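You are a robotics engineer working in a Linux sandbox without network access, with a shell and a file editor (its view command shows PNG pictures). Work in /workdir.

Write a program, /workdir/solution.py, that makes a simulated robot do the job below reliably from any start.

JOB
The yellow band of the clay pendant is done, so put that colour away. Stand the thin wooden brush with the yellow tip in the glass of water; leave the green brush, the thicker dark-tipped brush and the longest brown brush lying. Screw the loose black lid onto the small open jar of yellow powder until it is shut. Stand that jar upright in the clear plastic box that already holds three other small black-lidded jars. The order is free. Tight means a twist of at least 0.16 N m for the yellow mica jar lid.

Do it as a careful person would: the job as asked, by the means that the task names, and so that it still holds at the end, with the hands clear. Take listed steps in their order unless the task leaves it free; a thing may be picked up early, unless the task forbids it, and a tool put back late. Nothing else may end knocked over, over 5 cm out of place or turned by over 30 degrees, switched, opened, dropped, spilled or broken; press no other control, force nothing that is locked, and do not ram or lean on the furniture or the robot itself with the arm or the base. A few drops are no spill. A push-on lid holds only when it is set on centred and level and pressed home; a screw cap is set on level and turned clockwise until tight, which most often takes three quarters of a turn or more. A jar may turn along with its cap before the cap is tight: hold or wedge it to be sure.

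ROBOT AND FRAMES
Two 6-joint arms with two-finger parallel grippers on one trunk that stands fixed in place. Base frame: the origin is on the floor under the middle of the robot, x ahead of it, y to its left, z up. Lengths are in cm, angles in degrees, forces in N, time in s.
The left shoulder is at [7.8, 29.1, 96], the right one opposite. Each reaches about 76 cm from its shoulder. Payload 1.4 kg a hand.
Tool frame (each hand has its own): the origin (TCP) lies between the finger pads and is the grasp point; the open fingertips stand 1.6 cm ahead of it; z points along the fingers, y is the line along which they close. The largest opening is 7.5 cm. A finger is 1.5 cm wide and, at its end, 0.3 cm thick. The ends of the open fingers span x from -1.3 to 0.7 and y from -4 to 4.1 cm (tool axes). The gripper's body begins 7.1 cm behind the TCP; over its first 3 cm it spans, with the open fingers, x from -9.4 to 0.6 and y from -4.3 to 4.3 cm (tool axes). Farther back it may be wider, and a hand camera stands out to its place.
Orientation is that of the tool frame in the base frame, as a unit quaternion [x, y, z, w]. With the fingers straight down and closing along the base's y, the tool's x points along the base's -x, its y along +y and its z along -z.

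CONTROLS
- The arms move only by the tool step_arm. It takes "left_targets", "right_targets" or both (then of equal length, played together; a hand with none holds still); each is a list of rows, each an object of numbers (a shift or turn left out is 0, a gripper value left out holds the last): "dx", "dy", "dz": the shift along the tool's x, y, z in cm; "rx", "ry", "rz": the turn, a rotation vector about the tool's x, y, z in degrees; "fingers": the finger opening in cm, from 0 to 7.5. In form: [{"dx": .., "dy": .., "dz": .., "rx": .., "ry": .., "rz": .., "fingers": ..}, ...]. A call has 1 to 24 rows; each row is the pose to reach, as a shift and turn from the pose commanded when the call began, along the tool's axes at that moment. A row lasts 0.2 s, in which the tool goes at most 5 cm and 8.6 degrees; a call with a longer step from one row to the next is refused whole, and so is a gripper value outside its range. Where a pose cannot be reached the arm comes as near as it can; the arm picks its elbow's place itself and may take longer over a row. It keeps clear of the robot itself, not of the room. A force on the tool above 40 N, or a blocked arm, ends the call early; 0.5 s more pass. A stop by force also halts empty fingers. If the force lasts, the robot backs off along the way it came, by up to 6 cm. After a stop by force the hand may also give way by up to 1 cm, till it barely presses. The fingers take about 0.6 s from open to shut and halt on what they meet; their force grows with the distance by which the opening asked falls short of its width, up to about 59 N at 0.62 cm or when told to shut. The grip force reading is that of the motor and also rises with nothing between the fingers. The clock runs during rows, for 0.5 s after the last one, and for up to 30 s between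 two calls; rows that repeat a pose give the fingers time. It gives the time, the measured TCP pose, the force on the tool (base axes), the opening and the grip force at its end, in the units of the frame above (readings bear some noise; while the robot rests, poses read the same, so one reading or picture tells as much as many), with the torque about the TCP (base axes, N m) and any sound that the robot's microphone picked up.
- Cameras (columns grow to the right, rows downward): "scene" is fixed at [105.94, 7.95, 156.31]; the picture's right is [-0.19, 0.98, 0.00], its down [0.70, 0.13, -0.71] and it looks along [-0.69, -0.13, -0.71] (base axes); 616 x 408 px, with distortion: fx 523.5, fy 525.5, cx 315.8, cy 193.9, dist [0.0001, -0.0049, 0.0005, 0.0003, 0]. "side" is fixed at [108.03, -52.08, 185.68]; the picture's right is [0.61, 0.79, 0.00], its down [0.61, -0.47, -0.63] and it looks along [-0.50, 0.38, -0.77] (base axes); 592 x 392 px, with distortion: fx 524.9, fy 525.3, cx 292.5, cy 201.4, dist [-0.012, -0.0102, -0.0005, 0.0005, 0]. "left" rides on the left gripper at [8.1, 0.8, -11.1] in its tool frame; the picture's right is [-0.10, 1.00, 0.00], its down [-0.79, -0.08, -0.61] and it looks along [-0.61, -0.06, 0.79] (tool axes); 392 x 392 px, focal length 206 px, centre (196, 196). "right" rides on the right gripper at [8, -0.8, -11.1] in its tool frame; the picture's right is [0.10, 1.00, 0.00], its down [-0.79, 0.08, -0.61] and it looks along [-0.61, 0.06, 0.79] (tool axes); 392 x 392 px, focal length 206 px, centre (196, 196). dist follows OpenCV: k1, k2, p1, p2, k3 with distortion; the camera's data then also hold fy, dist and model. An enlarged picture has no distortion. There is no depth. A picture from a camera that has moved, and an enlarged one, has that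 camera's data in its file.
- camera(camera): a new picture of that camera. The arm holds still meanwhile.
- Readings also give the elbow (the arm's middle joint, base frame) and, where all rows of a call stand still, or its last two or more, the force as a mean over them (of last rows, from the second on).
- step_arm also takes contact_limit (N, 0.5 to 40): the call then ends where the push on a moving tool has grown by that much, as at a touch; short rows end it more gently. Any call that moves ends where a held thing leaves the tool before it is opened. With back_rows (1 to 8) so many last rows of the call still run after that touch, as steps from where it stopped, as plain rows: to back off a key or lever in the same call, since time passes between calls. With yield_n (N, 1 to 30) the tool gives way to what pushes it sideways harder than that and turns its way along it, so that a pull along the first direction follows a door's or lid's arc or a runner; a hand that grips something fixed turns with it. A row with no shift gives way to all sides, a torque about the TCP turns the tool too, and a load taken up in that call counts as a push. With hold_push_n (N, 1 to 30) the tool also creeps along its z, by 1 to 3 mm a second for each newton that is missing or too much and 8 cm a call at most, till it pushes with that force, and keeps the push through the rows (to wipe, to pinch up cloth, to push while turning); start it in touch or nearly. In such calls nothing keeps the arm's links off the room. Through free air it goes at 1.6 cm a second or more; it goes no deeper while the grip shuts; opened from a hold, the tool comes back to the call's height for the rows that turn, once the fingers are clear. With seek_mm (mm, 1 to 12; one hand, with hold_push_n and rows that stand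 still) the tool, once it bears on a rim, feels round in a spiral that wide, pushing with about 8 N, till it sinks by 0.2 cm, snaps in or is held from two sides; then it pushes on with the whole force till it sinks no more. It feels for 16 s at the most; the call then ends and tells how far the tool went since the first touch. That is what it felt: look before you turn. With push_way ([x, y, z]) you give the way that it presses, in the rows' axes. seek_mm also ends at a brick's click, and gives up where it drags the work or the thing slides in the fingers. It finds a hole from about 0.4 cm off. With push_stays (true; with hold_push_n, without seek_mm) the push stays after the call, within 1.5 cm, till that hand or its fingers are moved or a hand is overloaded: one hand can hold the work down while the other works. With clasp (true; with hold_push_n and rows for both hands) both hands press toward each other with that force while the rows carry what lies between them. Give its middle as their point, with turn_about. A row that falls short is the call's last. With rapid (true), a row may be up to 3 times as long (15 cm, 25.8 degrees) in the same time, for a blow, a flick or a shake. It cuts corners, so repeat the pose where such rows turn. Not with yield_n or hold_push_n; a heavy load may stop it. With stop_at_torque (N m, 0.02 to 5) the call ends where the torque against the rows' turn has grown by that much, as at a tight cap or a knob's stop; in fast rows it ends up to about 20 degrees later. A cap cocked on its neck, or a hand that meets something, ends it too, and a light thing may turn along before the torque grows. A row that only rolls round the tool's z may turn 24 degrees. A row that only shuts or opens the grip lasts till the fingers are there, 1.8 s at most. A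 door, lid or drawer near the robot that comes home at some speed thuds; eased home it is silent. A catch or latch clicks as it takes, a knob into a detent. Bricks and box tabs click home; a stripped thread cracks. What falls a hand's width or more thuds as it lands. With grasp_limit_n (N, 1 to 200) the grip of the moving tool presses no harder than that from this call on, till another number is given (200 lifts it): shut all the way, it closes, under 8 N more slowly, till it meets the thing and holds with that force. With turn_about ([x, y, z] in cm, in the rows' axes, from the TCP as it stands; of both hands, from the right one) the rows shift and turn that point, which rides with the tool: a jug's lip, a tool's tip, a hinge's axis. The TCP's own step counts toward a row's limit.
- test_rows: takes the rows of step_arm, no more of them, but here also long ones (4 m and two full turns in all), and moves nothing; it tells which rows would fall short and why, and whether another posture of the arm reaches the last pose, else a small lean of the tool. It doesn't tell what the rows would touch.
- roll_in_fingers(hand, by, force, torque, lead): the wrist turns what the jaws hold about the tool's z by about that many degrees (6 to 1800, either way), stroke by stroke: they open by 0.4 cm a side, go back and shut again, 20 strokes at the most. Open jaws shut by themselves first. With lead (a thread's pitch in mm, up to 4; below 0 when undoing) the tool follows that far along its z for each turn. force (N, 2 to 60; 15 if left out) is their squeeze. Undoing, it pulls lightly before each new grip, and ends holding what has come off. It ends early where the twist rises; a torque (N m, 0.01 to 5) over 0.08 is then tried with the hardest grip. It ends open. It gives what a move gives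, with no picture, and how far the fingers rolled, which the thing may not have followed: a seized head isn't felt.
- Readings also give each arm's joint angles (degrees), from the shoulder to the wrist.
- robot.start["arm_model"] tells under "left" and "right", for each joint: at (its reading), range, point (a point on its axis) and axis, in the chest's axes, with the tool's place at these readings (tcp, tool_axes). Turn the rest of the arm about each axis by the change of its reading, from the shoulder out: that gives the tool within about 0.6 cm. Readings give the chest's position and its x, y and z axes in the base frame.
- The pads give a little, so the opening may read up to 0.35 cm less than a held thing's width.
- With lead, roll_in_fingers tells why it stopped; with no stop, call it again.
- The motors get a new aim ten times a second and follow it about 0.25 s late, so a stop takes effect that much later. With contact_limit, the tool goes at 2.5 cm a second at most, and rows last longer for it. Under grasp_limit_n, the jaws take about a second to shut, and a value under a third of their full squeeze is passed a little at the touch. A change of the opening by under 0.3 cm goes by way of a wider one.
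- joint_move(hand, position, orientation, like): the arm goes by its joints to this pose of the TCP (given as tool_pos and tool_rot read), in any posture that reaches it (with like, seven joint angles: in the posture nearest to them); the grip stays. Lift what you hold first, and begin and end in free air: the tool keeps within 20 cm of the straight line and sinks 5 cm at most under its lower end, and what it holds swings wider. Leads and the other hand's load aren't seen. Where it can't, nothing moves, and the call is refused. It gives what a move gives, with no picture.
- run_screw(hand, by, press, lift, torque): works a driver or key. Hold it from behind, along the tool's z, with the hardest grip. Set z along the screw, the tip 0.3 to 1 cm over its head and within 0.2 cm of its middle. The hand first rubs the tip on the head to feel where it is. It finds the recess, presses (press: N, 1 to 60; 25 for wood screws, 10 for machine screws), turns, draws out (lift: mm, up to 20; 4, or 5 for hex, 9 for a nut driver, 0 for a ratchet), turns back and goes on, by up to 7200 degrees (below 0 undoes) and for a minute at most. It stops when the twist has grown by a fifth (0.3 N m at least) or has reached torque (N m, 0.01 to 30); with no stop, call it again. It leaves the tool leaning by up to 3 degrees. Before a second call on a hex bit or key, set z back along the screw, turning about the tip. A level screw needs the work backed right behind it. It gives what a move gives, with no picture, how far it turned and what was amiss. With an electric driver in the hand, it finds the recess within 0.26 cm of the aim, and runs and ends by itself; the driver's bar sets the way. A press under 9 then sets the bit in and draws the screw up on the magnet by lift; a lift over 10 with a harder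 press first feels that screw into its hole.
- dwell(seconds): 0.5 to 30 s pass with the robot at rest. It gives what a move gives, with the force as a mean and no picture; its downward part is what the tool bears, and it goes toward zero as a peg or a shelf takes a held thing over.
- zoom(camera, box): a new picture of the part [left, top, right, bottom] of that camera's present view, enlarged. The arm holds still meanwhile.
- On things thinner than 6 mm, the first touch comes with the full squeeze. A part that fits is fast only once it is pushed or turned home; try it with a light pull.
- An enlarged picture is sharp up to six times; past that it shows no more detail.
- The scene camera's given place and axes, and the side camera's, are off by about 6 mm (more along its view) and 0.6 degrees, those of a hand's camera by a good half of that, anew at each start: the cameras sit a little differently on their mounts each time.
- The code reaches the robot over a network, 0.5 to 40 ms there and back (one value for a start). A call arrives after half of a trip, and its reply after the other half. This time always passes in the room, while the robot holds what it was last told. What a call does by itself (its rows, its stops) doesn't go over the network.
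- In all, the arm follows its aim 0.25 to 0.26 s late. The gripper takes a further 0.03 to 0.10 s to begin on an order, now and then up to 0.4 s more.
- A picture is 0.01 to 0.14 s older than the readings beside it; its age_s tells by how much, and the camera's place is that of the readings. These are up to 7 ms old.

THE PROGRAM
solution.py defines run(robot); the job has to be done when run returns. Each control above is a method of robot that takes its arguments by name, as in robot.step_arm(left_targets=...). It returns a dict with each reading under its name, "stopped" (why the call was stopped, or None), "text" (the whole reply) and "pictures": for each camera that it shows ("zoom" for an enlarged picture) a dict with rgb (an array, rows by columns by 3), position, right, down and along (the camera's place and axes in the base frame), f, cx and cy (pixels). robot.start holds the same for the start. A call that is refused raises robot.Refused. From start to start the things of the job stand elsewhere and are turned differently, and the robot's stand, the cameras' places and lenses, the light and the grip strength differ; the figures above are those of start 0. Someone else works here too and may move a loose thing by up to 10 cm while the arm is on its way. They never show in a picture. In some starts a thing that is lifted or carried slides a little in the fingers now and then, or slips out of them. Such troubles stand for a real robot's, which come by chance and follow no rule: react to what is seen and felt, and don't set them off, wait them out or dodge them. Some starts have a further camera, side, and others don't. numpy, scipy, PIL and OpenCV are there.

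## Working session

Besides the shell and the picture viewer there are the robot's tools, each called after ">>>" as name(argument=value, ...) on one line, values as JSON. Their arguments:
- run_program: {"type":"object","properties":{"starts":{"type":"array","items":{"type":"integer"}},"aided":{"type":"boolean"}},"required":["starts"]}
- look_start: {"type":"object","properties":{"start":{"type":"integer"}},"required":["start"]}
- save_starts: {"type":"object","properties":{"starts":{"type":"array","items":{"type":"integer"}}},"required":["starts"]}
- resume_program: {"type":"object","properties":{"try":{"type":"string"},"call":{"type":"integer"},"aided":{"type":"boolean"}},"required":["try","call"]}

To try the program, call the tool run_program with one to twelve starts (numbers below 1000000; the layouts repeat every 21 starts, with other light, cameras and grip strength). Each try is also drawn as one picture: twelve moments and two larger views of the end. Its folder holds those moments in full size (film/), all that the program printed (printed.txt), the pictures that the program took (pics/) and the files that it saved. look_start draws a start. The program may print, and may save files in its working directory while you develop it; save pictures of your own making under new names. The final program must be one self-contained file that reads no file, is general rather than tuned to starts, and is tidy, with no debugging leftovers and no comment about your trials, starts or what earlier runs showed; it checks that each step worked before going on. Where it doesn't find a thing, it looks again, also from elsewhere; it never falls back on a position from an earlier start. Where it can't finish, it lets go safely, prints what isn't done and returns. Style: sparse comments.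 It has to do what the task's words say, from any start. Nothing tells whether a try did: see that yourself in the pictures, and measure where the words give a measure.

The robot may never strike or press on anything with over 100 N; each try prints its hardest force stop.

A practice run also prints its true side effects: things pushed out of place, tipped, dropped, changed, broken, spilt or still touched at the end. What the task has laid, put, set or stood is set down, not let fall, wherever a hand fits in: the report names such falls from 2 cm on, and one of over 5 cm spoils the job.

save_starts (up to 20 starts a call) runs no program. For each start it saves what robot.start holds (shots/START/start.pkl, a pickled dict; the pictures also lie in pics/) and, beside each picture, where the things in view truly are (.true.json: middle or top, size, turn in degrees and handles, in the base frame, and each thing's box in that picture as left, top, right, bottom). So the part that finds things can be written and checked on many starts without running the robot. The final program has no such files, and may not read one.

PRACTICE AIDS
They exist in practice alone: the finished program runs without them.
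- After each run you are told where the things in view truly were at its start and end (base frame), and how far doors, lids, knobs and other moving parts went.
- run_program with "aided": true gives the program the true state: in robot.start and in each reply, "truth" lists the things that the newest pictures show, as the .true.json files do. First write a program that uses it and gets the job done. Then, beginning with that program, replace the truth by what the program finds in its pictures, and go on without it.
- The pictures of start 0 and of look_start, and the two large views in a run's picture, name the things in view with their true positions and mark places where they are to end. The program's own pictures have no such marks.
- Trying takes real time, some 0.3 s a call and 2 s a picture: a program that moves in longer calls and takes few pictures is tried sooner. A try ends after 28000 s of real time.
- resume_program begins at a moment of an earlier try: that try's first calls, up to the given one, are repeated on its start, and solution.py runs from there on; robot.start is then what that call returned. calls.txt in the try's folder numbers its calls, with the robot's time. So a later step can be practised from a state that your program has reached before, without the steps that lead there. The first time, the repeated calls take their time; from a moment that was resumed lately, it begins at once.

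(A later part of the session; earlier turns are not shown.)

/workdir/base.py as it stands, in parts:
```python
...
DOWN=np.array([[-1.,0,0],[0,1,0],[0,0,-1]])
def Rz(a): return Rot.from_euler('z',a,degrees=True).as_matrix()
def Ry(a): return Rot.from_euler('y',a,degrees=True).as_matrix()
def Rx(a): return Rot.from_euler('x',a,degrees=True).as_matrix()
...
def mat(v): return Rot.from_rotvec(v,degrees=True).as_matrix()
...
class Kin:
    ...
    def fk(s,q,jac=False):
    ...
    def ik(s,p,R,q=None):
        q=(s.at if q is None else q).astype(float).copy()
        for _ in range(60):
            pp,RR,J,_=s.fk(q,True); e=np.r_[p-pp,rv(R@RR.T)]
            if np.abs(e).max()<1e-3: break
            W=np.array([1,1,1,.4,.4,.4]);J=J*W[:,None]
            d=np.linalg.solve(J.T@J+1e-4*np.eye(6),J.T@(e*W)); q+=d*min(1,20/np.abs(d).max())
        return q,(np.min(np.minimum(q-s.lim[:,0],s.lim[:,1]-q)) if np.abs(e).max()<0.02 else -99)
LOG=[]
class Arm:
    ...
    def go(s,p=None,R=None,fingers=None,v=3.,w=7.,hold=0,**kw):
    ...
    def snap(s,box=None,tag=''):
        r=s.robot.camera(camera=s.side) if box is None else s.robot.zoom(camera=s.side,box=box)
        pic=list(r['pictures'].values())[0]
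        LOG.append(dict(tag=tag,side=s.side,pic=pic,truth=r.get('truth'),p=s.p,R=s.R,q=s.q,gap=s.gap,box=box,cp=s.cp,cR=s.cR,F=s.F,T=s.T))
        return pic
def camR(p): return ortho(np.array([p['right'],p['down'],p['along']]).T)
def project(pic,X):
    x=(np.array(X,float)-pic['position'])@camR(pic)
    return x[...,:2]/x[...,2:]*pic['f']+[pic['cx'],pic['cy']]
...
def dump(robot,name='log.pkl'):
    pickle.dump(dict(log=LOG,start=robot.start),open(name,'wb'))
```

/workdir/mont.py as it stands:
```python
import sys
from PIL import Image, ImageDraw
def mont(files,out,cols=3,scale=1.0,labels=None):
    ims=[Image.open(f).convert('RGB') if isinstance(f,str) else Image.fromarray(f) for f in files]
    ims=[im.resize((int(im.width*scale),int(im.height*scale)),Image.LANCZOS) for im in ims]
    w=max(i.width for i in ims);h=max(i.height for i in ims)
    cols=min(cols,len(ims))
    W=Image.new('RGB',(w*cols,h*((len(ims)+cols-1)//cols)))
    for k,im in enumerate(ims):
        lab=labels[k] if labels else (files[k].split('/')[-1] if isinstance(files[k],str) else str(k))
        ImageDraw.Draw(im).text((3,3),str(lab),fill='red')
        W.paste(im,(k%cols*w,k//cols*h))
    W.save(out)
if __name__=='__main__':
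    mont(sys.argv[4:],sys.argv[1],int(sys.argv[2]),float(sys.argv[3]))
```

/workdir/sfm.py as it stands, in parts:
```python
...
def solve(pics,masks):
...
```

```bash
cd /workdir
cat >> base.py <<'E'
def mosaic(robot,cam='scene',res=18.):
    pic=robot.camera(camera=cam)['pictures'][cam];H,W=pic['rgb'].shape[:2]
    u=project(pic,[(x,y,z) for x in (26,74) for y in (-38,38) for z in (80,86)])
    lo=np.maximum(u.min(0),0);hi=np.minimum(u.max(0),[W,H])
    k=np.clip(res*np.linalg.norm(np.array([48,0,80])-pic['position'])/pic['f'],2,6)
    w,h=int(W/k),int(H/k);tiles=[]
    g=np.array([(x,y,z) for x in np.arange(26,75,2) for y in np.arange(-38,39,2) for z in (80,86)]);g=project(pic,g)
    for y in np.linspace(lo[1],hi[1]-h,int(np.ceil((hi[1]-lo[1]-4)/(h-4)))):
        for x in np.linspace(lo[0],hi[0]-w,int(np.ceil((hi[0]-lo[0]-4)/(w-4)))):
            x=int(max(x,0));y=int(max(y,0))
            if not ((g>[x,y])&(g<[x+w,y+h])).all(1).any(): continue
            t=robot.zoom(camera=cam,box=[x,y,x+w,y+h])['pictures']['zoom'];t['box']=[x,y,x+w,y+h];tiles.append(t)
    LOG.append(dict(tag='mosaic',side=cam,pic=pic,tiles=tiles))
E
cat > exp4.py <<'E'
def run(robot):
    mosaic(robot)
    L=Arm(robot,'left');R=Arm(robot,'right')
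    def tour(A,views):
        p0,R0=A.cp.copy(),A.cR.copy()
        A.snap(tag='start')
        A.snap([120,130,280,290],tag='tips')
        for p,yaw,t,r in views:
            Rm=Rz(yaw)@Ry(-t)@Rx(r)@DOWN
            q,m=A.kin.ik(np.array(p,float),Rm,A.q)
            if m<3: print('skip',p,yaw,t,q); continue
            A.go(p,Rm,hold=2,v=4,w=8); A.snap(tag='v'); A.snap([98,20,294,216],tag='z')
        A.go(p0,R0,v=4,w=8)
    tour(L,[((36,16,96),0,0,0),((40,26,95),10,0,0),((46,22,94),0,12,0),((52,14,93),-20,20,0),((44,10,93),-25,8,0),((41,4,93),-40,8,0),((40,2,95),-85,15,0),((36,8,96),-85,35,0),((40,14,93),-85,0,0),((40,14,93),-85,-15,0),((42,16,93),30,0,0),((42,16,93),70,0,0),((40,16,94),0,0,20),((40,16,94),0,0,-20)])
    tour(R,[((36,-14,96),0,0,0),((42,-24,96),0,5,0),((46,-14,95),20,10,0),((54,-16,95),10,25,0),((63,-13,93),15,40,0),((54,-4,93),30,35,0),((48,6,94),35,35,0),((44,2,95),40,20,0),((40,-8,95),70,0,0),((42,-14,95),-40,0,0)])
    dump(robot)
E
cat base.py exp4.py > solution.py
```

```text
(no output)
```

>>> run_program(starts=[0,1,8,15])

```text
start 0: the program ran to its end; ended at 47 s after 85 calls; force stops 0; side effects: none; picture: runs/007_start0/film.png
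truly, at the start (base frame, cm): round paint brush middle [36.2, 16.5, 80.4], turned 92.0 degrees; water cup top [39.5, 3.1, 80.7], turned -90.0 degrees; yellow mica jar middle [46.1, 15.5, 81.8], turned 161.0 degrees; clear pigment box top [63.9, -15.6, 80.1], turned -116.0 degrees; short paint brush middle [39.2, 14.5, 80.4], turned -79.0 degrees; brush water glass middle [39.5, 3.2, 83.9], turned -90.0 degrees; order form middle [37.1, -23.2, 80.0], its own corners [[30.6, -9.0, 80.1], [29.6, -36.9, 80.0], [43.6, -37.4, 80.0], [44.6, -9.5, 80.0]], 100% lying open; thin paint brush middle [42.4, 16.7, 80.4], turned -69.0 degrees; yellow mica jar lid middle [43.0, 9.0, 80.8], turned -90.0 degrees; long paint brush middle [44.9, -0.8, 80.5], turned -7.0 degrees; clay scrap middle [49.0, -24.4, 84.6], turned 168.0 degrees; clear plastic bag middle [48.8, -24.3, 84.5]; packing slip middle [47.4, -19.8, 80.0], its own corners [[42.7, -8.7, 80.0], [38.9, -28.3, 80.0], [52.1, -30.9, 80.0], [55.9, -11.3, 80.0]], 100% lying open; clay scrap middle [48.8, -24.6, 83.9], turned -124.0 degrees; paper scrap middle [43.7, 26.5, 80.3], its own corners [[37.3, 29.0, 80.7], [43.1, 19.7, 81.3], [50.2, 23.9, 80.8], [44.3, 33.4, 80.4]], 100% lying open; clay scrap middle [49.2, -24.3, 83.2], turned -170.0 degrees
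truly, at the end (base frame, cm): round paint brush middle [36.2, 16.5, 80.4], turned 92.0 degrees; water cup top [39.5, 3.1, 80.7], turned -90.0 degrees; yellow mica jar middle [46.1, 15.5, 81.8], turned 161.0 degrees; clear pigment box top [63.9, -15.6, 80.1], turned -116.0 degrees; short paint brush middle [39.2, 14.5, 80.4], turned -79.0 degrees; brush water glass middle [39.5, 3.2, 83.9], turned -90.0 degrees; order form middle [37.1, -23.2, 80.0], its own corners [[30.6, -9.0, 80.1], [29.6, -36.9, 80.0], [43.6, -37.4, 80.0], [44.6, -9.5, 80.0]], 100% lying open; thin paint brush middle [42.4, 16.7, 80.4], turned -69.0 degrees; yellow mica jar lid middle [43.0, 9.0, 80.8], turned -90.0 degrees; long paint brush middle [44.9, -0.8, 80.5], turned -7.0 degrees; clay scrap middle [49.0, -24.4, 84.6], turned 168.0 degrees; clear plastic bag middle [48.8, -24.3, 84.5]; packing slip middle [47.4, -19.8, 80.0], its own corners [[42.7, -8.7, 80.0], [38.9, -28.3, 80.0], [52.1, -30.9, 80.0], [55.9, -11.3, 80.0]], 100% lying open; clay scrap middle [48.8, -24.6, 83.9], turned -124.0 degrees; paper scrap middle [43.7, 26.5, 80.3], its own corners [[37.3, 29.0, 80.7], [43.1, 19.7, 81.3], [50.2, 23.9, 80.8], [44.3, 33.4, 80.4]], 100% lying open; clay scrap middle [49.2, -24.3, 83.2], turned -170.0 degrees
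LIMIT [40.67 14.67 93.  ] [ 28.7   44.14  57.59  87.11  96.61 -17.2 ] 0.8929208027234949
LIMIT [40.8 14.8 93. ] [ 27.33  44.29  56.99  87.03  95.69 -10.99] 0.9696451978091147
skip (40, 16, 94) 0 0 [ 27.13  40.55  61.24  87.63 107.72  28.6 ]

start 1: the program ran to its end; ended at 48 s after 85 calls; force stops 0; side effects: none; picture: runs/007_start1/film.png
truly, at the start (base frame, cm): round paint brush middle [31.2, 11.5, 80.4], turned 92.0 degrees; water cup top [34.5, -1.9, 80.7], turned -90.0 degrees; yellow mica jar middle [41.1, 10.5, 81.8], turned 161.0 degrees; clear pigment box top [58.9, -20.6, 80.1], turned -116.0 degrees; short paint brush middle [34.2, 9.5, 80.4], turned -79.0 degrees; thin paint brush middle [37.4, 11.7, 80.4], turned -69.0 degrees; yellow mica jar lid middle [38.0, 4.0, 80.8], turned -90.0 degrees; brush water glass middle [34.5, -1.8, 83.9], turned -90.0 degrees; paper scrap middle [38.7, 21.5, 80.3], its own corners [[32.3, 24.0, 80.7], [38.1, 14.7, 81.3], [45.2, 18.9, 80.8], [39.3, 28.4, 80.4]], 100% lying open; silicone mat middle [43.5, 12.3, 80.1], turned -90.0 degrees; oval clay pendant middle [40.0, 22.3, 80.3], turned -60.0 degrees; order form middle [32.1, -28.2, 80.0], its own corners [[25.6, -14.0, 80.1], [24.6, -41.9, 80.0], [38.6, -42.4, 80.0], [39.6, -14.5, 80.0]], 100% lying open; long paint brush middle [39.9, -5.8, 80.5], turned -7.0 degrees; clay scrap middle [44.0, -29.4, 84.6], turned 168.0 degrees; clear plastic bag middle [43.8, -29.3, 84.5]; needle tool middle [46.8, 13.8, 80.5], turned -32.0 degrees
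truly, at the end (base frame, cm): round paint brush middle [31.2, 11.5, 80.4], turned 92.0 degrees; water cup top [34.5, -1.9, 80.7], turned -90.0 degrees; yellow mica jar middle [41.1, 10.5, 81.8], turned 161.0 degrees; clear pigment box top [58.9, -20.6, 80.1], turned -116.0 degrees; short paint brush middle [34.2, 9.5, 80.4], turned -79.0 degrees; thin paint brush middle [37.4, 11.7, 80.4], turned -69.0 degrees; yellow mica jar lid middle [38.0, 4.0, 80.8], turned -90.0 degrees; brush water glass middle [34.5, -1.8, 83.9], turned -90.0 degrees; paper scrap middle [38.7, 21.5, 80.3], its own corners [[32.3, 24.0, 80.7], [38.1, 14.7, 81.3], [45.2, 18.9, 80.8], [39.3, 28.4, 80.4]], 100% lying open; silicone mat middle [43.5, 12.3, 80.1], turned -90.0 degrees; oval clay pendant middle [40.0, 22.3, 80.3], turned -60.0 degrees; order form middle [32.1, -28.2, 80.0], its own corners [[25.6, -14.0, 80.1], [24.6, -41.9, 80.0], [38.6, -42.4, 80.0], [39.6, -14.5, 80.0]], 100% lying open; long paint brush middle [39.9, -5.8, 80.5], turned -7.0 degrees; clay scrap middle [44.0, -29.4, 84.6], turned 168.0 degrees; clear plastic bag middle [43.8, -29.3, 84.5]; needle tool middle [46.8, 13.8, 80.5], turned -32.0 degrees
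LIMIT [40.67 14.67 93.  ] [ 28.72  44.11  57.65  87.09  96.61 -17.18] 0.9074908512861555
LIMIT [40.8 14.8 93. ] [ 27.35  44.26  57.05  87.02  95.69 -10.97] 0.9828371974580108
skip (40, 16, 94) 0 0 [ 27.15  40.54  61.26  87.62 107.72  28.61]

start 8: the program ran to its end; ended at 48 s after 85 calls; force stops 0; side effects: none; picture: runs/007_start8/film.png
truly, at the start (base frame, cm): round paint brush middle [31.2, 11.5, 80.4], turned 92.0 degrees; water cup top [34.5, -1.9, 80.7], turned -90.0 degrees; yellow mica jar middle [41.1, 10.5, 81.8], turned 161.0 degrees; clear pigment box top [58.9, -20.6, 80.1], turned -116.0 degrees; short paint brush middle [34.2, 9.5, 80.4], turned -79.0 degrees; thin paint brush middle [37.4, 11.7, 80.4], turned -69.0 degrees; brush water glass middle [34.5, -1.8, 83.9], turned -90.0 degrees; paper scrap middle [38.7, 21.5, 80.3], its own corners [[32.3, 24.0, 80.7], [38.1, 14.7, 81.3], [45.2, 18.9, 80.8], [39.3, 28.4, 80.4]], 100% lying open; yellow mica jar lid middle [38.0, 4.0, 80.8], turned -90.0 degrees; oval clay pendant middle [40.0, 22.3, 80.3], turned -60.0 degrees; order form middle [32.1, -28.2, 80.0], its own corners [[25.6, -14.0, 80.1], [24.6, -41.9, 80.0], [38.6, -42.4, 80.0], [39.6, -14.5, 80.0]], 100% lying open; long paint brush middle [39.9, -5.8, 80.5], turned -7.0 degrees; silicone mat middle [43.5, 12.3, 80.1], turned -90.0 degrees; clay scrap middle [44.0, -29.4, 84.6], turned 168.0 degrees; needle tool middle [46.8, 13.8, 80.5], turned -32.0 degrees; packing slip middle [42.4, -24.8, 80.0], its own corners [[37.7, -13.7, 80.0], [33.9, -33.3, 80.0], [47.1, -35.9, 80.0], [50.9, -16.3, 80.0]], 100% lying open
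truly, at the end (base frame, cm): round paint brush middle [31.2, 11.5, 80.4], turned 92.0 degrees; water cup top [34.5, -1.9, 80.7], turned -90.0 degrees; yellow mica jar middle [41.1, 10.5, 81.8], turned 161.0 degrees; clear pigment box top [58.9, -20.6, 80.1], turned -116.0 degrees; short paint brush middle [34.2, 9.5, 80.4], turned -79.0 degrees; thin paint brush middle [37.4, 11.7, 80.4], turned -69.0 degrees; brush water glass middle [34.5, -1.8, 83.9], turned -90.0 degrees; paper scrap middle [38.7, 21.5, 80.3], its own corners [[32.3, 24.0, 80.7], [38.1, 14.7, 81.3], [45.2, 18.9, 80.8], [39.3, 28.4, 80.4]], 100% lying open; yellow mica jar lid middle [38.0, 4.0, 80.8], turned -90.0 degrees; oval clay pendant middle [40.0, 22.3, 80.3], turned -60.0 degrees; order form middle [32.1, -28.2, 80.0], its own corners [[25.6, -14.0, 80.1], [24.6, -41.9, 80.0], [38.6, -42.4, 80.0], [39.6, -14.5, 80.0]], 100% lying open; long paint brush middle [39.9, -5.8, 80.5], turned -7.0 degrees; silicone mat middle [43.5, 12.3, 80.1], turned -90.0 degrees; clay scrap middle [44.0, -29.4, 84.6], turned 168.0 degrees; needle tool middle [46.8, 13.8, 80.5], turned -32.0 degrees; packing slip middle [42.4, -24.8, 80.0], its own corners [[37.7, -13.7, 80.0], [33.9, -33.3, 80.0], [47.1, -35.9, 80.0], [50.9, -16.3, 80.0]], 100% lying open
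LIMIT [40.67 14.67 93.  ] [ 28.73  44.09  57.69  87.09  96.6  -17.16] 0.9144035457449036
LIMIT [40.8 14.8 93. ] [ 27.36  44.24  57.09  87.01  95.68 -10.95] 0.9915898167898121
skip (40, 16, 94) 0 0 [ 27.16  40.52  61.3   87.63 107.71  28.64]

start 15: the program ran to its end; ended at 47 s after 85 calls; force stops 0; side effects: none; picture: runs/007_start15/film.png
truly, at the start (base frame, cm): round paint brush middle [36.2, 11.5, 80.4], turned 92.0 degrees; water cup top [39.5, -1.9, 80.7], turned -90.0 degrees; yellow mica jar middle [46.1, 10.5, 81.8], turned 161.0 degrees; clear pigment box top [63.9, -20.6, 80.1], turned -116.0 degrees; short paint brush middle [39.2, 9.5, 80.4], turned -79.0 degrees; thin paint brush middle [42.4, 11.7, 80.4], turned -69.0 degrees; brush water glass middle [39.5, -1.8, 83.9], turned -90.0 degrees; yellow mica jar lid middle [43.0, 4.0, 80.8], turned -90.0 degrees; order form middle [37.1, -28.2, 80.0], its own corners [[30.6, -14.0, 80.1], [29.6, -41.9, 80.0], [43.6, -42.4, 80.0], [44.6, -14.5, 80.0]], 100% lying open; paper scrap middle [43.7, 21.5, 80.3], its own corners [[37.3, 24.0, 80.7], [43.1, 14.7, 81.3], [50.2, 18.9, 80.8], [44.3, 28.4, 80.4]], 100% lying open; silicone mat middle [48.5, 12.3, 80.1], turned -90.0 degrees; oval clay pendant middle [45.0, 22.3, 80.3], turned -60.0 degrees; long paint brush middle [44.9, -5.8, 80.5], turned -7.0 degrees; needle tool middle [51.8, 13.8, 80.5], turned -32.0 degrees; packing slip middle [47.4, -24.8, 80.0], its own corners [[42.7, -13.7, 80.0], [38.9, -33.3, 80.0], [52.1, -35.9, 80.0], [55.9, -16.3, 80.0]], 100% lying open; bead pot lid middle [52.2, 6.6, 81.2], turned 67.0 degrees
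truly, at the end (base frame, cm): round paint brush middle [36.2, 11.5, 80.4], turned 92.0 degrees; water cup top [39.5, -1.9, 80.7], turned -90.0 degrees; yellow mica jar middle [46.1, 10.5, 81.8], turned 161.0 degrees; clear pigment box top [63.9, -20.6, 80.1], turned -116.0 degrees; short paint brush middle [39.2, 9.5, 80.4], turned -79.0 degrees; thin paint brush middle [42.4, 11.7, 80.4], turned -69.0 degrees; brush water glass middle [39.5, -1.8, 83.9], turned -90.0 degrees; yellow mica jar lid middle [43.0, 4.0, 80.8], turned -90.0 degrees; order form middle [37.1, -28.2, 80.0], its own corners [[30.6, -14.0, 80.1], [29.6, -41.9, 80.0], [43.6, -42.4, 80.0], [44.6, -14.5, 80.0]], 100% lying open; paper scrap middle [43.7, 21.5, 80.3], its own corners [[37.3, 24.0, 80.7], [43.1, 14.7, 81.3], [50.2, 18.9, 80.8], [44.3, 28.4, 80.4]], 100% lying open; silicone mat middle [48.5, 12.3, 80.1], turned -90.0 degrees; oval clay pendant middle [45.0, 22.3, 80.3], turned -60.0 degrees; long paint brush middle [44.9, -5.8, 80.5], turned -7.0 degrees; packing slip middle [47.4, -24.8, 80.0], its own corners [[42.7, -13.7, 80.0], [38.9, -33.3, 80.0], [52.1, -35.9, 80.0], [55.9, -16.3, 80.0]], 100% lying open; clay scrap middle [49.0, -29.4, 84.6], turned 168.0 degrees; needle tool middle [51.8, 13.8, 80.5], turned -32.0 degrees
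LIMIT [40.67 14.67 93.  ] [ 28.72  44.12  57.63  87.09  96.61 -17.18] 0.91020738744065
LIMIT [40.8 14.8 93. ] [ 27.35  44.28  57.03  87.01  95.68 -10.96] 0.9859787472660173
skip (40, 16, 94) 0 0 [ 27.16  40.56  61.24  87.63 107.72  28.63]
```

```bash
cd /workdir
python3 - <<'E'
import pickle
from mont import mont
D=pickle.load(open('runs/007_start15/log.pkl','rb'));L=D['log']
print(len(L[0]['tiles']),[t['box'] for t in L[0]['tiles']],[t['f'] for t in L[0]['tiles']])
V=[l for l in L[1:] if l['tag']=='v']
mont([l['pic']['rgb'] for l in V],'tmp/a.png',8,0.6,[l['side'][0]+str(i) for i,l in enumerate(V)])
E
```

```text
9 [[51, 132, 259, 270], [229, 132, 437, 270], [408, 132, 616, 270], [51, 201, 259, 339], [229, 201, 437, 339], [408, 201, 616, 339], [51, 270, 259, 408], [229, 270, 437, 408], [408, 270, 616, 408]] [1673.1, 1673.8, 1673.8, 1673.1, 1673.8, 1673.8, 1673.1, 1674.4, 1673.8]
```

View /workdir/tmp/a.png

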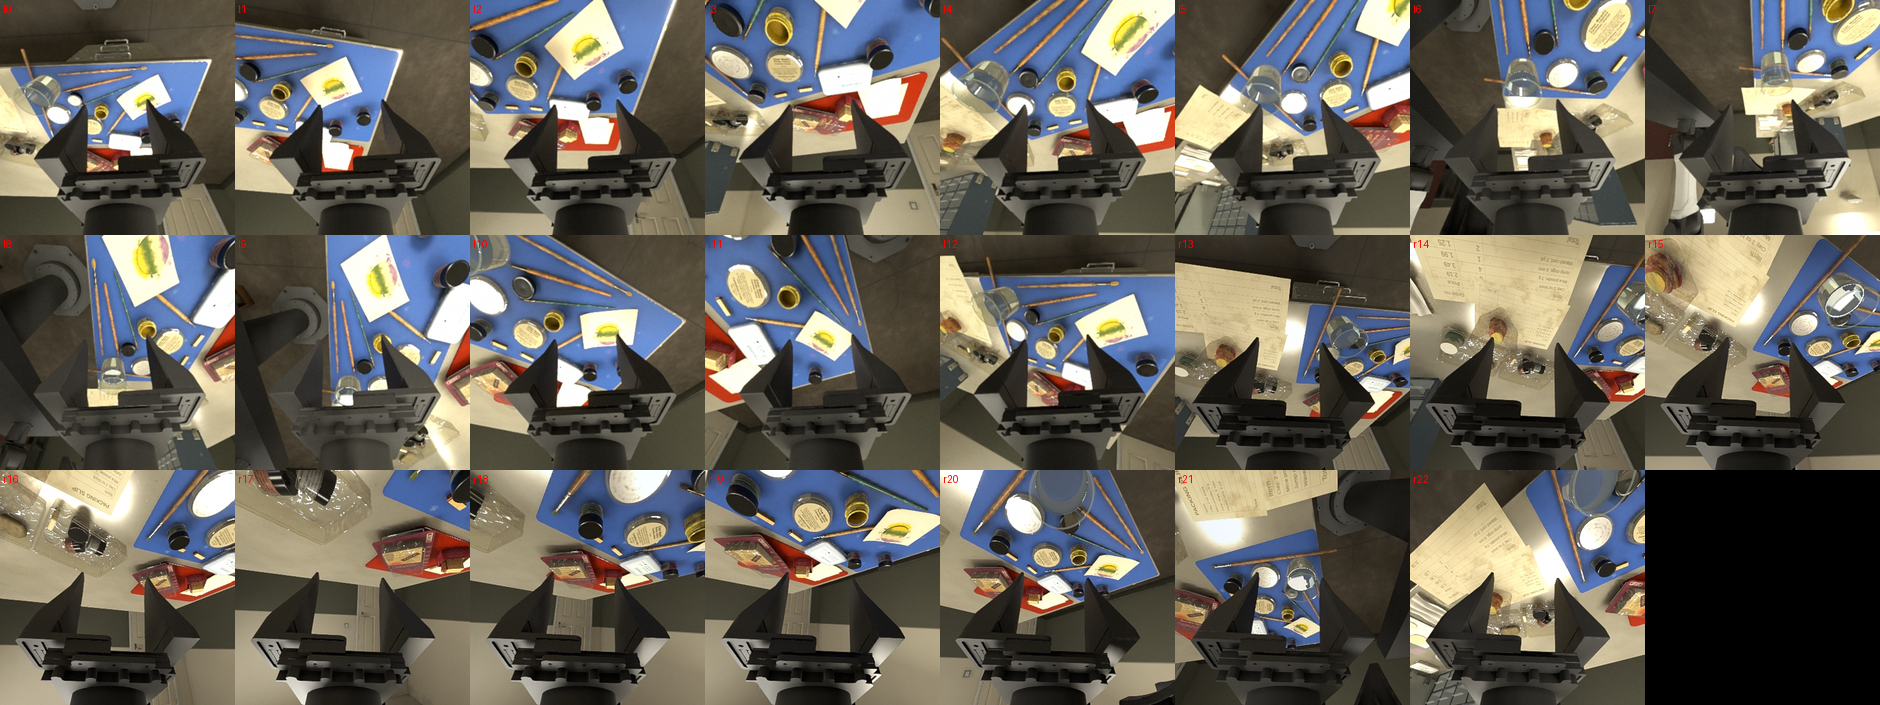

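```bash
cd /workdir; cat > cal.py <<'E'
from base import *
import itertools,sys
class View:
    def __init__(s,pic):
        s.rgb=pic['rgb'];s.C=np.array(pic['position'],float);s.R=camR(pic);s.f=pic['f'];s.c=np.array([pic['cx'],pic['cy']])-0.5
        s.mask=np.full(s.rgb.shape[:2],255,np.uint8)
    def px(s,X):
        x=(np.asarray(X,float)-s.C)@s.R
        return x[...,:2]/np.maximum(x[...,2:],1e-3)*s.f+s.c
    def ray(s,uv):
        n=(np.asarray(uv,float)-s.c)/s.f
        return np.concatenate([n,np.ones_like(n[...,:1])],-1)@s.R.T
    def on(s,uv,z):
        d=s.ray(uv);return s.C+d*((z-s.C[2])/d[...,2])[...,None]
def stitch(pic,tiles):
    f=tiles[0]['f'];v=View(pic);k=f/pic['f']
    lo=np.min([-np.array([t['cx'],t['cy']])*f/t['f'] for t in tiles],0);hi=np.max([(np.array(t['rgb'].shape[1::-1])-[t['cx'],t['cy']])*f/t['f'] for t in tiles],0)
    size=tuple(int(x) for x in hi-lo);c=-lo-0.5
    ref=cv2.warpAffine(pic['rgb'],np.array([[k,0,c[0]-k*v.c[0]],[0,f/pic['fy'],c[1]-f/pic['fy']*v.c[1]]]),size,borderMode=cv2.BORDER_REPLICATE).astype(np.float32)
    acc=np.zeros((size[1],size[0],3),np.float32);wt=np.zeros(acc.shape[:2],np.float32)
    for t in tiles:
        a=f/t['f'];M=np.array([[a,0,c[0]-a*(t['cx']-.5)],[0,a,c[1]-a*(t['cy']-.5)]])
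        h,w=t['rgb'].shape[:2];e=np.minimum.outer(np.minimum(np.arange(h),np.arange(h)[::-1]),np.minimum(np.arange(w),np.arange(w)[::-1])).astype(np.float32)
        im=cv2.warpAffine(t['rgb'],M,size,flags=cv2.INTER_CUBIC,borderMode=cv2.BORDER_REPLICATE).astype(np.float32);e=cv2.warpAffine(e,M,size)**3
        ok=(e>1)&(im.max(2)<240)&(ref.max(2)<240)&(im.max(2)>50)
        g=np.median(ref[ok].sum(1)/im[ok].sum(1))
        acc+=im*(g*e)[...,None];wt+=e
    v.rgb=np.clip(acc/np.maximum(wt,1e-6)[...,None],0,255).astype(np.uint8);v.f=f;v.c=c;v.mask=np.uint8(wt>0)*255
    return v
X0,Y0,NX,NY,RES=22.,-46.,58,92,12.
def topview(v,z,res=RES):
    A=np.array([[0,1/res,X0],[1/res,0,Y0],[0,0,z]])-np.outer(v.C,[0,0,1])
    H=np.array([[v.f,0,v.c[0]],[0,v.f,v.c[1]],[0,0,1]])@v.R.T@A
    size=(int(NY*res),int(NX*res))
    im=cv2.warpPerspective(v.rgb,H,size,flags=cv2.INTER_CUBIC|cv2.WARP_INVERSE_MAP,borderMode=cv2.BORDER_REPLICATE)
    m=cv2.warpPerspective(v.mask,H,size,flags=cv2.INTER_NEAREST|cv2.WARP_INVERSE_MAP)
    j,i=np.meshgrid(np.arange(size[0]),np.arange(size[1]));d=H[2,0]*j+H[2,1]*i+H[2,2]
    m[(d<=0)|(v.f**2*(v.C[2]-z)/np.maximum(d,1)**3<3.5**2)]=0
    return im,m
def handmask(v,l):
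    # gripper outline in the tool frame
    P=[]
    for s in (-1,1):
        g=l['gap']/2
        pts=np.array([(1.0,g-.5,2.1),(1.0,g+.8,2.1),(1.2,g+3,-6),(-9,g-.5,-6),(-9,g+3,-6),(1.2,g-.5,-6),(-.8,g-.5,2.1)])*[1,s,1]
        P.append(pts)
    P.append(np.array([(x,y,z) for x in (-10,.6) for y in (-7,7) for z in (-5.5,-12)]))
    for pts in P:
        u=v.px(pts@l['R'].T+l['p']);cv2.fillConvexPoly(v.mask,cv2.convexHull(np.clip(u,-3000,3000).astype(np.int32)),0)
sift=cv2.SIFT_create(nfeatures=2500,contrastThreshold=0.012,edgeThreshold=12,enable_precise_upscale=True)
def feats(v,z=80.7):
    im,m=topview(v,z);m=cv2.erode(m,np.ones((9,9),np.uint8))
    x,y,w,h=cv2.boundingRect(m)
    if w<30 or h<30: return None
    k,d=sift.detectAndCompute(cv2.cvtColor(im[y:y+h,x:x+w],cv2.COLOR_RGB2GRAY),m[y:y+h,x:x+w])
    if len(k)<10: return None
    u=np.array([a.pt for a in k])+[x,y];G=np.c_[X0+u[:,1]/RES,Y0+u[:,0]/RES,np.full(len(u),z)]
    return dict(G=G,n=(v.px(G)-v.c)/v.f,d=np.sqrt(d/d.sum(1,keepdims=True)),ang=np.array([a.angle for a in k]),size=np.array([a.size for a in k]))
def match(a,b,gate):
    S=a['d']@b['d'].T
    ok=(np.abs(a['G'][:,None,0]-b['G'][:,0])<gate)&(np.abs(a['G'][:,None,1]-b['G'][:,1])<gate)
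    S=np.where(ok,S,0);j=S.argmax(1);i=np.arange(len(j));s1=S[i,j];back=S.argmax(0)[j]==i
    S[i,j]=0;s2=np.maximum(S.max(1),0.7)
    good=back&(1-s1<0.6*(1-s2))&(np.abs((a['ang']-b['ang'][j]+180)%360-180)<25)&(np.abs(np.log(a['size']/b['size'][j]))<0.45)
    return i[good],j[good]
def skew(v):
    S=np.zeros(v.shape[:-1]+(3,3));S[...,0,1]=-v[...,2];S[...,0,2]=v[...,1];S[...,1,0]=v[...,2];S[...,1,2]=-v[...,0];S[...,2,0]=-v[...,1];S[...,2,1]=v[...,0];return S
def tracks(V,F,gate):
    par={}
    def find(a):
        while par.setdefault(a,a)!=a:a=par[a]
        return a
    for i,j in itertools.combinations(range(len(V)),2):
        if F[i] is None or F[j] is None: continue
        a,b=match(F[i],F[j],gate)
        if len(a)<8: continue
        H,inl=cv2.findHomography(F[i]['G'][a,:2],F[j]['G'][b,:2],cv2.RANSAC,2.0)
        if H is None or inl.sum()<7: continue
        for x,y in zip(a[inl[:,0]>0],b[inl[:,0]>0]): par[find((i,x))]=find((j,y))
    tr={}
    for a in list(par):tr.setdefault(find(a),[]).append(a)
    X=[];obs=[]
    for t in tr.values():
        if len({a for a,_ in t})<len(t) or (len(t)<3 and all(a for a,_ in t)):continue
        obs+=[(i,len(X),*F[i]['n'][k]) for i,k in t];X.append(np.mean([F[i]['G'][k] for i,k in t],0))
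    return np.array(X),np.array(obs)
def bundle(V,X,obs,poses,sig,iters=30,s0=30):
    """poses(th)->R,C,J(6n x m)"""
    ci=obs[:,0].astype(int);pi=obs[:,1].astype(int);n=len(V);th=np.zeros(len(sig));X=X.copy()
    for it in range(iters):
        R,C,D=poses(th)
        v=X[pi]-C[ci];xc=np.einsum('nji,nj->ni',R[ci],v)
        k=(np.linalg.norm(v,axis=1)/0.04)[:,None]
        r=(xc[:,:2]/xc[:,2:]-obs[:,2:])*k
        J=np.zeros((len(r),2,3));J[:,0,0]=J[:,1,1]=1/xc[:,2];J[:,:,2]=-xc[:,:2]/xc[:,2:]**2;J*=k[...,None]
        JX=J@R[ci].transpose(0,2,1);Jc=np.concatenate([-JX,JX@skew(v)*np.pi/180],2)
        s=max(1.,s0*0.75**it);W=1/(1+(r**2).sum(1)/s**2)**2/s**2
        WJ=W[:,None,None]*Jc.transpose(0,2,1);WX=W[:,None,None]*JX.transpose(0,2,1)
        U=np.zeros((n,6,6));np.add.at(U,ci,WJ@Jc)
        Vv=np.zeros((len(X),3,3));np.add.at(Vv,pi,WX@JX);Vv+=np.eye(3)*1e-3
        B=np.zeros((len(X),n,6,3));B[pi,ci]=WJ@JX;B=B.reshape(len(X),n*6,3)
        gc=np.zeros((n,6));np.add.at(gc,ci,np.einsum('nij,nj->ni',WJ,r))
        gx=np.zeros((len(X),3));np.add.at(gx,pi,np.einsum('nij,nj->ni',WX,r))
        dz=X[:,2]-np.median(X[:,2]);wz=0.02/(1+dz**2);Vv[:,2,2]+=wz;gx[:,2]+=wz*dz
        Vi=np.linalg.inv(Vv);BV=(B@Vi).transpose(1,0,2).reshape(n*6,-1);Bf=B.transpose(1,0,2).reshape(n*6,-1)
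        H=-BV@Bf.T
        for i in range(n):H[i*6:i*6+6,i*6:i*6+6]+=U[i]
        g=gc.ravel()-BV@gx.ravel()
        A=D.T@H@D+np.diag(1/sig**2)
        d=-np.linalg.solve(A,D.T@g+th/sig**2);th+=d
        X-=np.einsum('pij,pj->pi',Vi,gx+(Bf.T@(D@d)).reshape(-1,3))
    inl=(r**2).sum(1)<2.5**2
    return th,X,inl,np.linalg.inv(A)
def load(run):
    D=pickle.load(open(run+'/log.pkl','rb'));L=D['log']
    V=[stitch(L[0]['pic'],L[0]['tiles'])];LL=[None]
    for l in L[1:]:
        if l['tag'] in('v','start'):
            v=View(l['pic']);handmask(v,l);V.append(v);LL.append(l)
    return D,V,LL
if __name__=='__main__':
  for run in sys.argv[1:]:
    t=time.time();D,V,LL=load(run)
    R0=np.array([v.R for v in V]);C0=np.array([v.C for v in V])
    K={s:Kin(D['start'],s) for s in('left','right')};n=len(V)
    for gate in (9,3.5):
        F=[feats(v) for v in V];X,obs=tracks(V,F,gate)
        M=np.zeros((6*n,12+6*n));M[:,12:]=np.eye(6*n)
        for i,l in enumerate(LL):
            if l:
                p,_,J,_=K[l['side']].fk(l['q'],True);J[:3]+=np.cross(J[3:].T*np.pi/180,C0[i]-p).T
                o=6*(l['side']=='right');M[6*i:6*i+6,o:o+6]=J
        Rb=np.array([v.R for v in V]);Cb=np.array([v.C for v in V])
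        def poses(th):
            d=(M@th).reshape(n,6);return mat(d[:,3:])@R0,C0+d[:,:3],M
        sig=np.r_[[3.]*12,[.4]*3,[.4]*3,([.5]*3+[.7]*3)*(n-1)]
        th,X,inl,_=bundle(V,X,obs,poses,sig)
        R,C,_=poses(th)
        for v,a,b in zip(V,R,C):v.R,v.C=a,b
        print(gate,len(X),inl.mean().round(2),np.bincount(obs[inl,0].astype(int),minlength=n),th[:12],th[12:18],round(time.time()-t))
    pickle.dump((R,C,X,obs,inl,R0,C0,[l and {k:v for k,v in l.items() if k!='pic'} for l in LL],K),open(run+'/cal.pkl','wb'))
    im,_=topview(V[0],80.1,16)
    for o in obs[inl&(obs[:,0]==0)]:
        g=V[0].on(V[0].px(X[int(o[1])]),80.1);h=X[int(o[1]),2]
        cv2.circle(im,(int((g[1]-Y0)*16),int((g[0]-X0)*16)),3,(255,0,255) if h<80.4 else (255,0,0) if h<81.2 else (0,255,0),-1)
    cv2.imwrite(run+'/top.png',im[...,::-1])
E
python3 cal.py runs/007_start0 runs/007_start1 runs/007_start8 runs/007_start15; python3 mont.py tmp/a.png 2 0.6 runs/007_start{0,1,8,15}/top.png
```

```text
9 1277 0.73 [294  78 157 157 225 178 199 215  74  63 171 153 109 157 216  89 157 126 167  95  22 111 183 187 177 143] [ 0.96 -4.74  3.78 -7.19 -0.75  4.34 -1.02  2.62 -6.57  3.29 -0.21 -1.2 ] [ 0.48 -0.54 -0.17 -0.3  -0.45 -0.47] 10
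3.5 1327 0.72 [276  63 131 160 212 169 203 198  55  61 185 162 118 167 189 124 158 157 183  95  29 122 195 201 181 156] [ 0.95 -4.69  4.03 -7.44 -0.77  4.29 -1.05  2.46 -6.    2.88 -0.22 -1.23] [ 0.49 -0.54 -0.19 -0.3  -0.5  -0.45] 17
9 1198 0.8 [303 127 107 223 224 139 280 181 161 192 132 155 272 148 273  84 164  96 156  43   9 116 155 215 135 119] [ 0.4  -1.17  2.7  -1.57  0.03  1.96  0.15  1.32 -1.6   3.99  2.43  0.02] [ 0.09 -0.   -0.13  0.26  0.03 -0.35] 9
3.5 1488 0.75 [321 154 119 233 237 153 311 205 194 204 127 144 294 165 296 107 170  94 213  71  48 184 252 273 149 159] [ 0.48 -1.25  2.5  -1.29 -0.1   2.03  0.15  1.15 -1.78  4.45  2.51  0.02] [ 0.06 -0.03 -0.08  0.2   0.07 -0.37] 16
9 1175 0.75 [224  94 130 192 221 174 265 218 127 167 138 170 274 138 260  85 139  94 115  38  19 106 184 112  84 142] [-0.21  0.72 -2.37  0.84 -0.43  1.32  0.6  -1.75  0.76 -0.48  1.8  -0.09] [ 0.2   0.07 -0.11  0.12 -0.03  0.37] 9
3.5 1286 0.73 [226 101 131 208 227 164 280 251 147 192 143 176 268 153 277  89 143 134 112  41  11 111 169 115  99 164] [-0.22  0.68 -2.23  0.65 -0.39  1.34  0.64 -1.71  0.87 -0.71  1.94 -0.03] [ 0.22  0.09 -0.14  0.07 -0.05  0.33] 16
9 1193 0.73 [221 103  74 140 157 176 228 126 143 116 117  85 140 163 156 111 130 172 171 102  25 139 213 201 157 163] [-0.77 -0.83 -0.15 -0.05 -1.29  2.15  0.5  -0.17  0.57 -0.99 -1.48  0.48] [ 0.39 -0.15  0.05 -0.31  0.23  0.55] 8
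3.5 1319 0.72 [228 111  82 146 173 157 218 143 154 108 153 103 141 166 175 133 153 204 205 116  25 154 239 211 157 169] [-0.73 -0.91  0.12 -0.4  -1.26  2.23  0.56 -0.11  0.52 -1.06 -1.34  0.49] [ 0.43 -0.16  0.07 -0.3   0.22  0.57] 14
```

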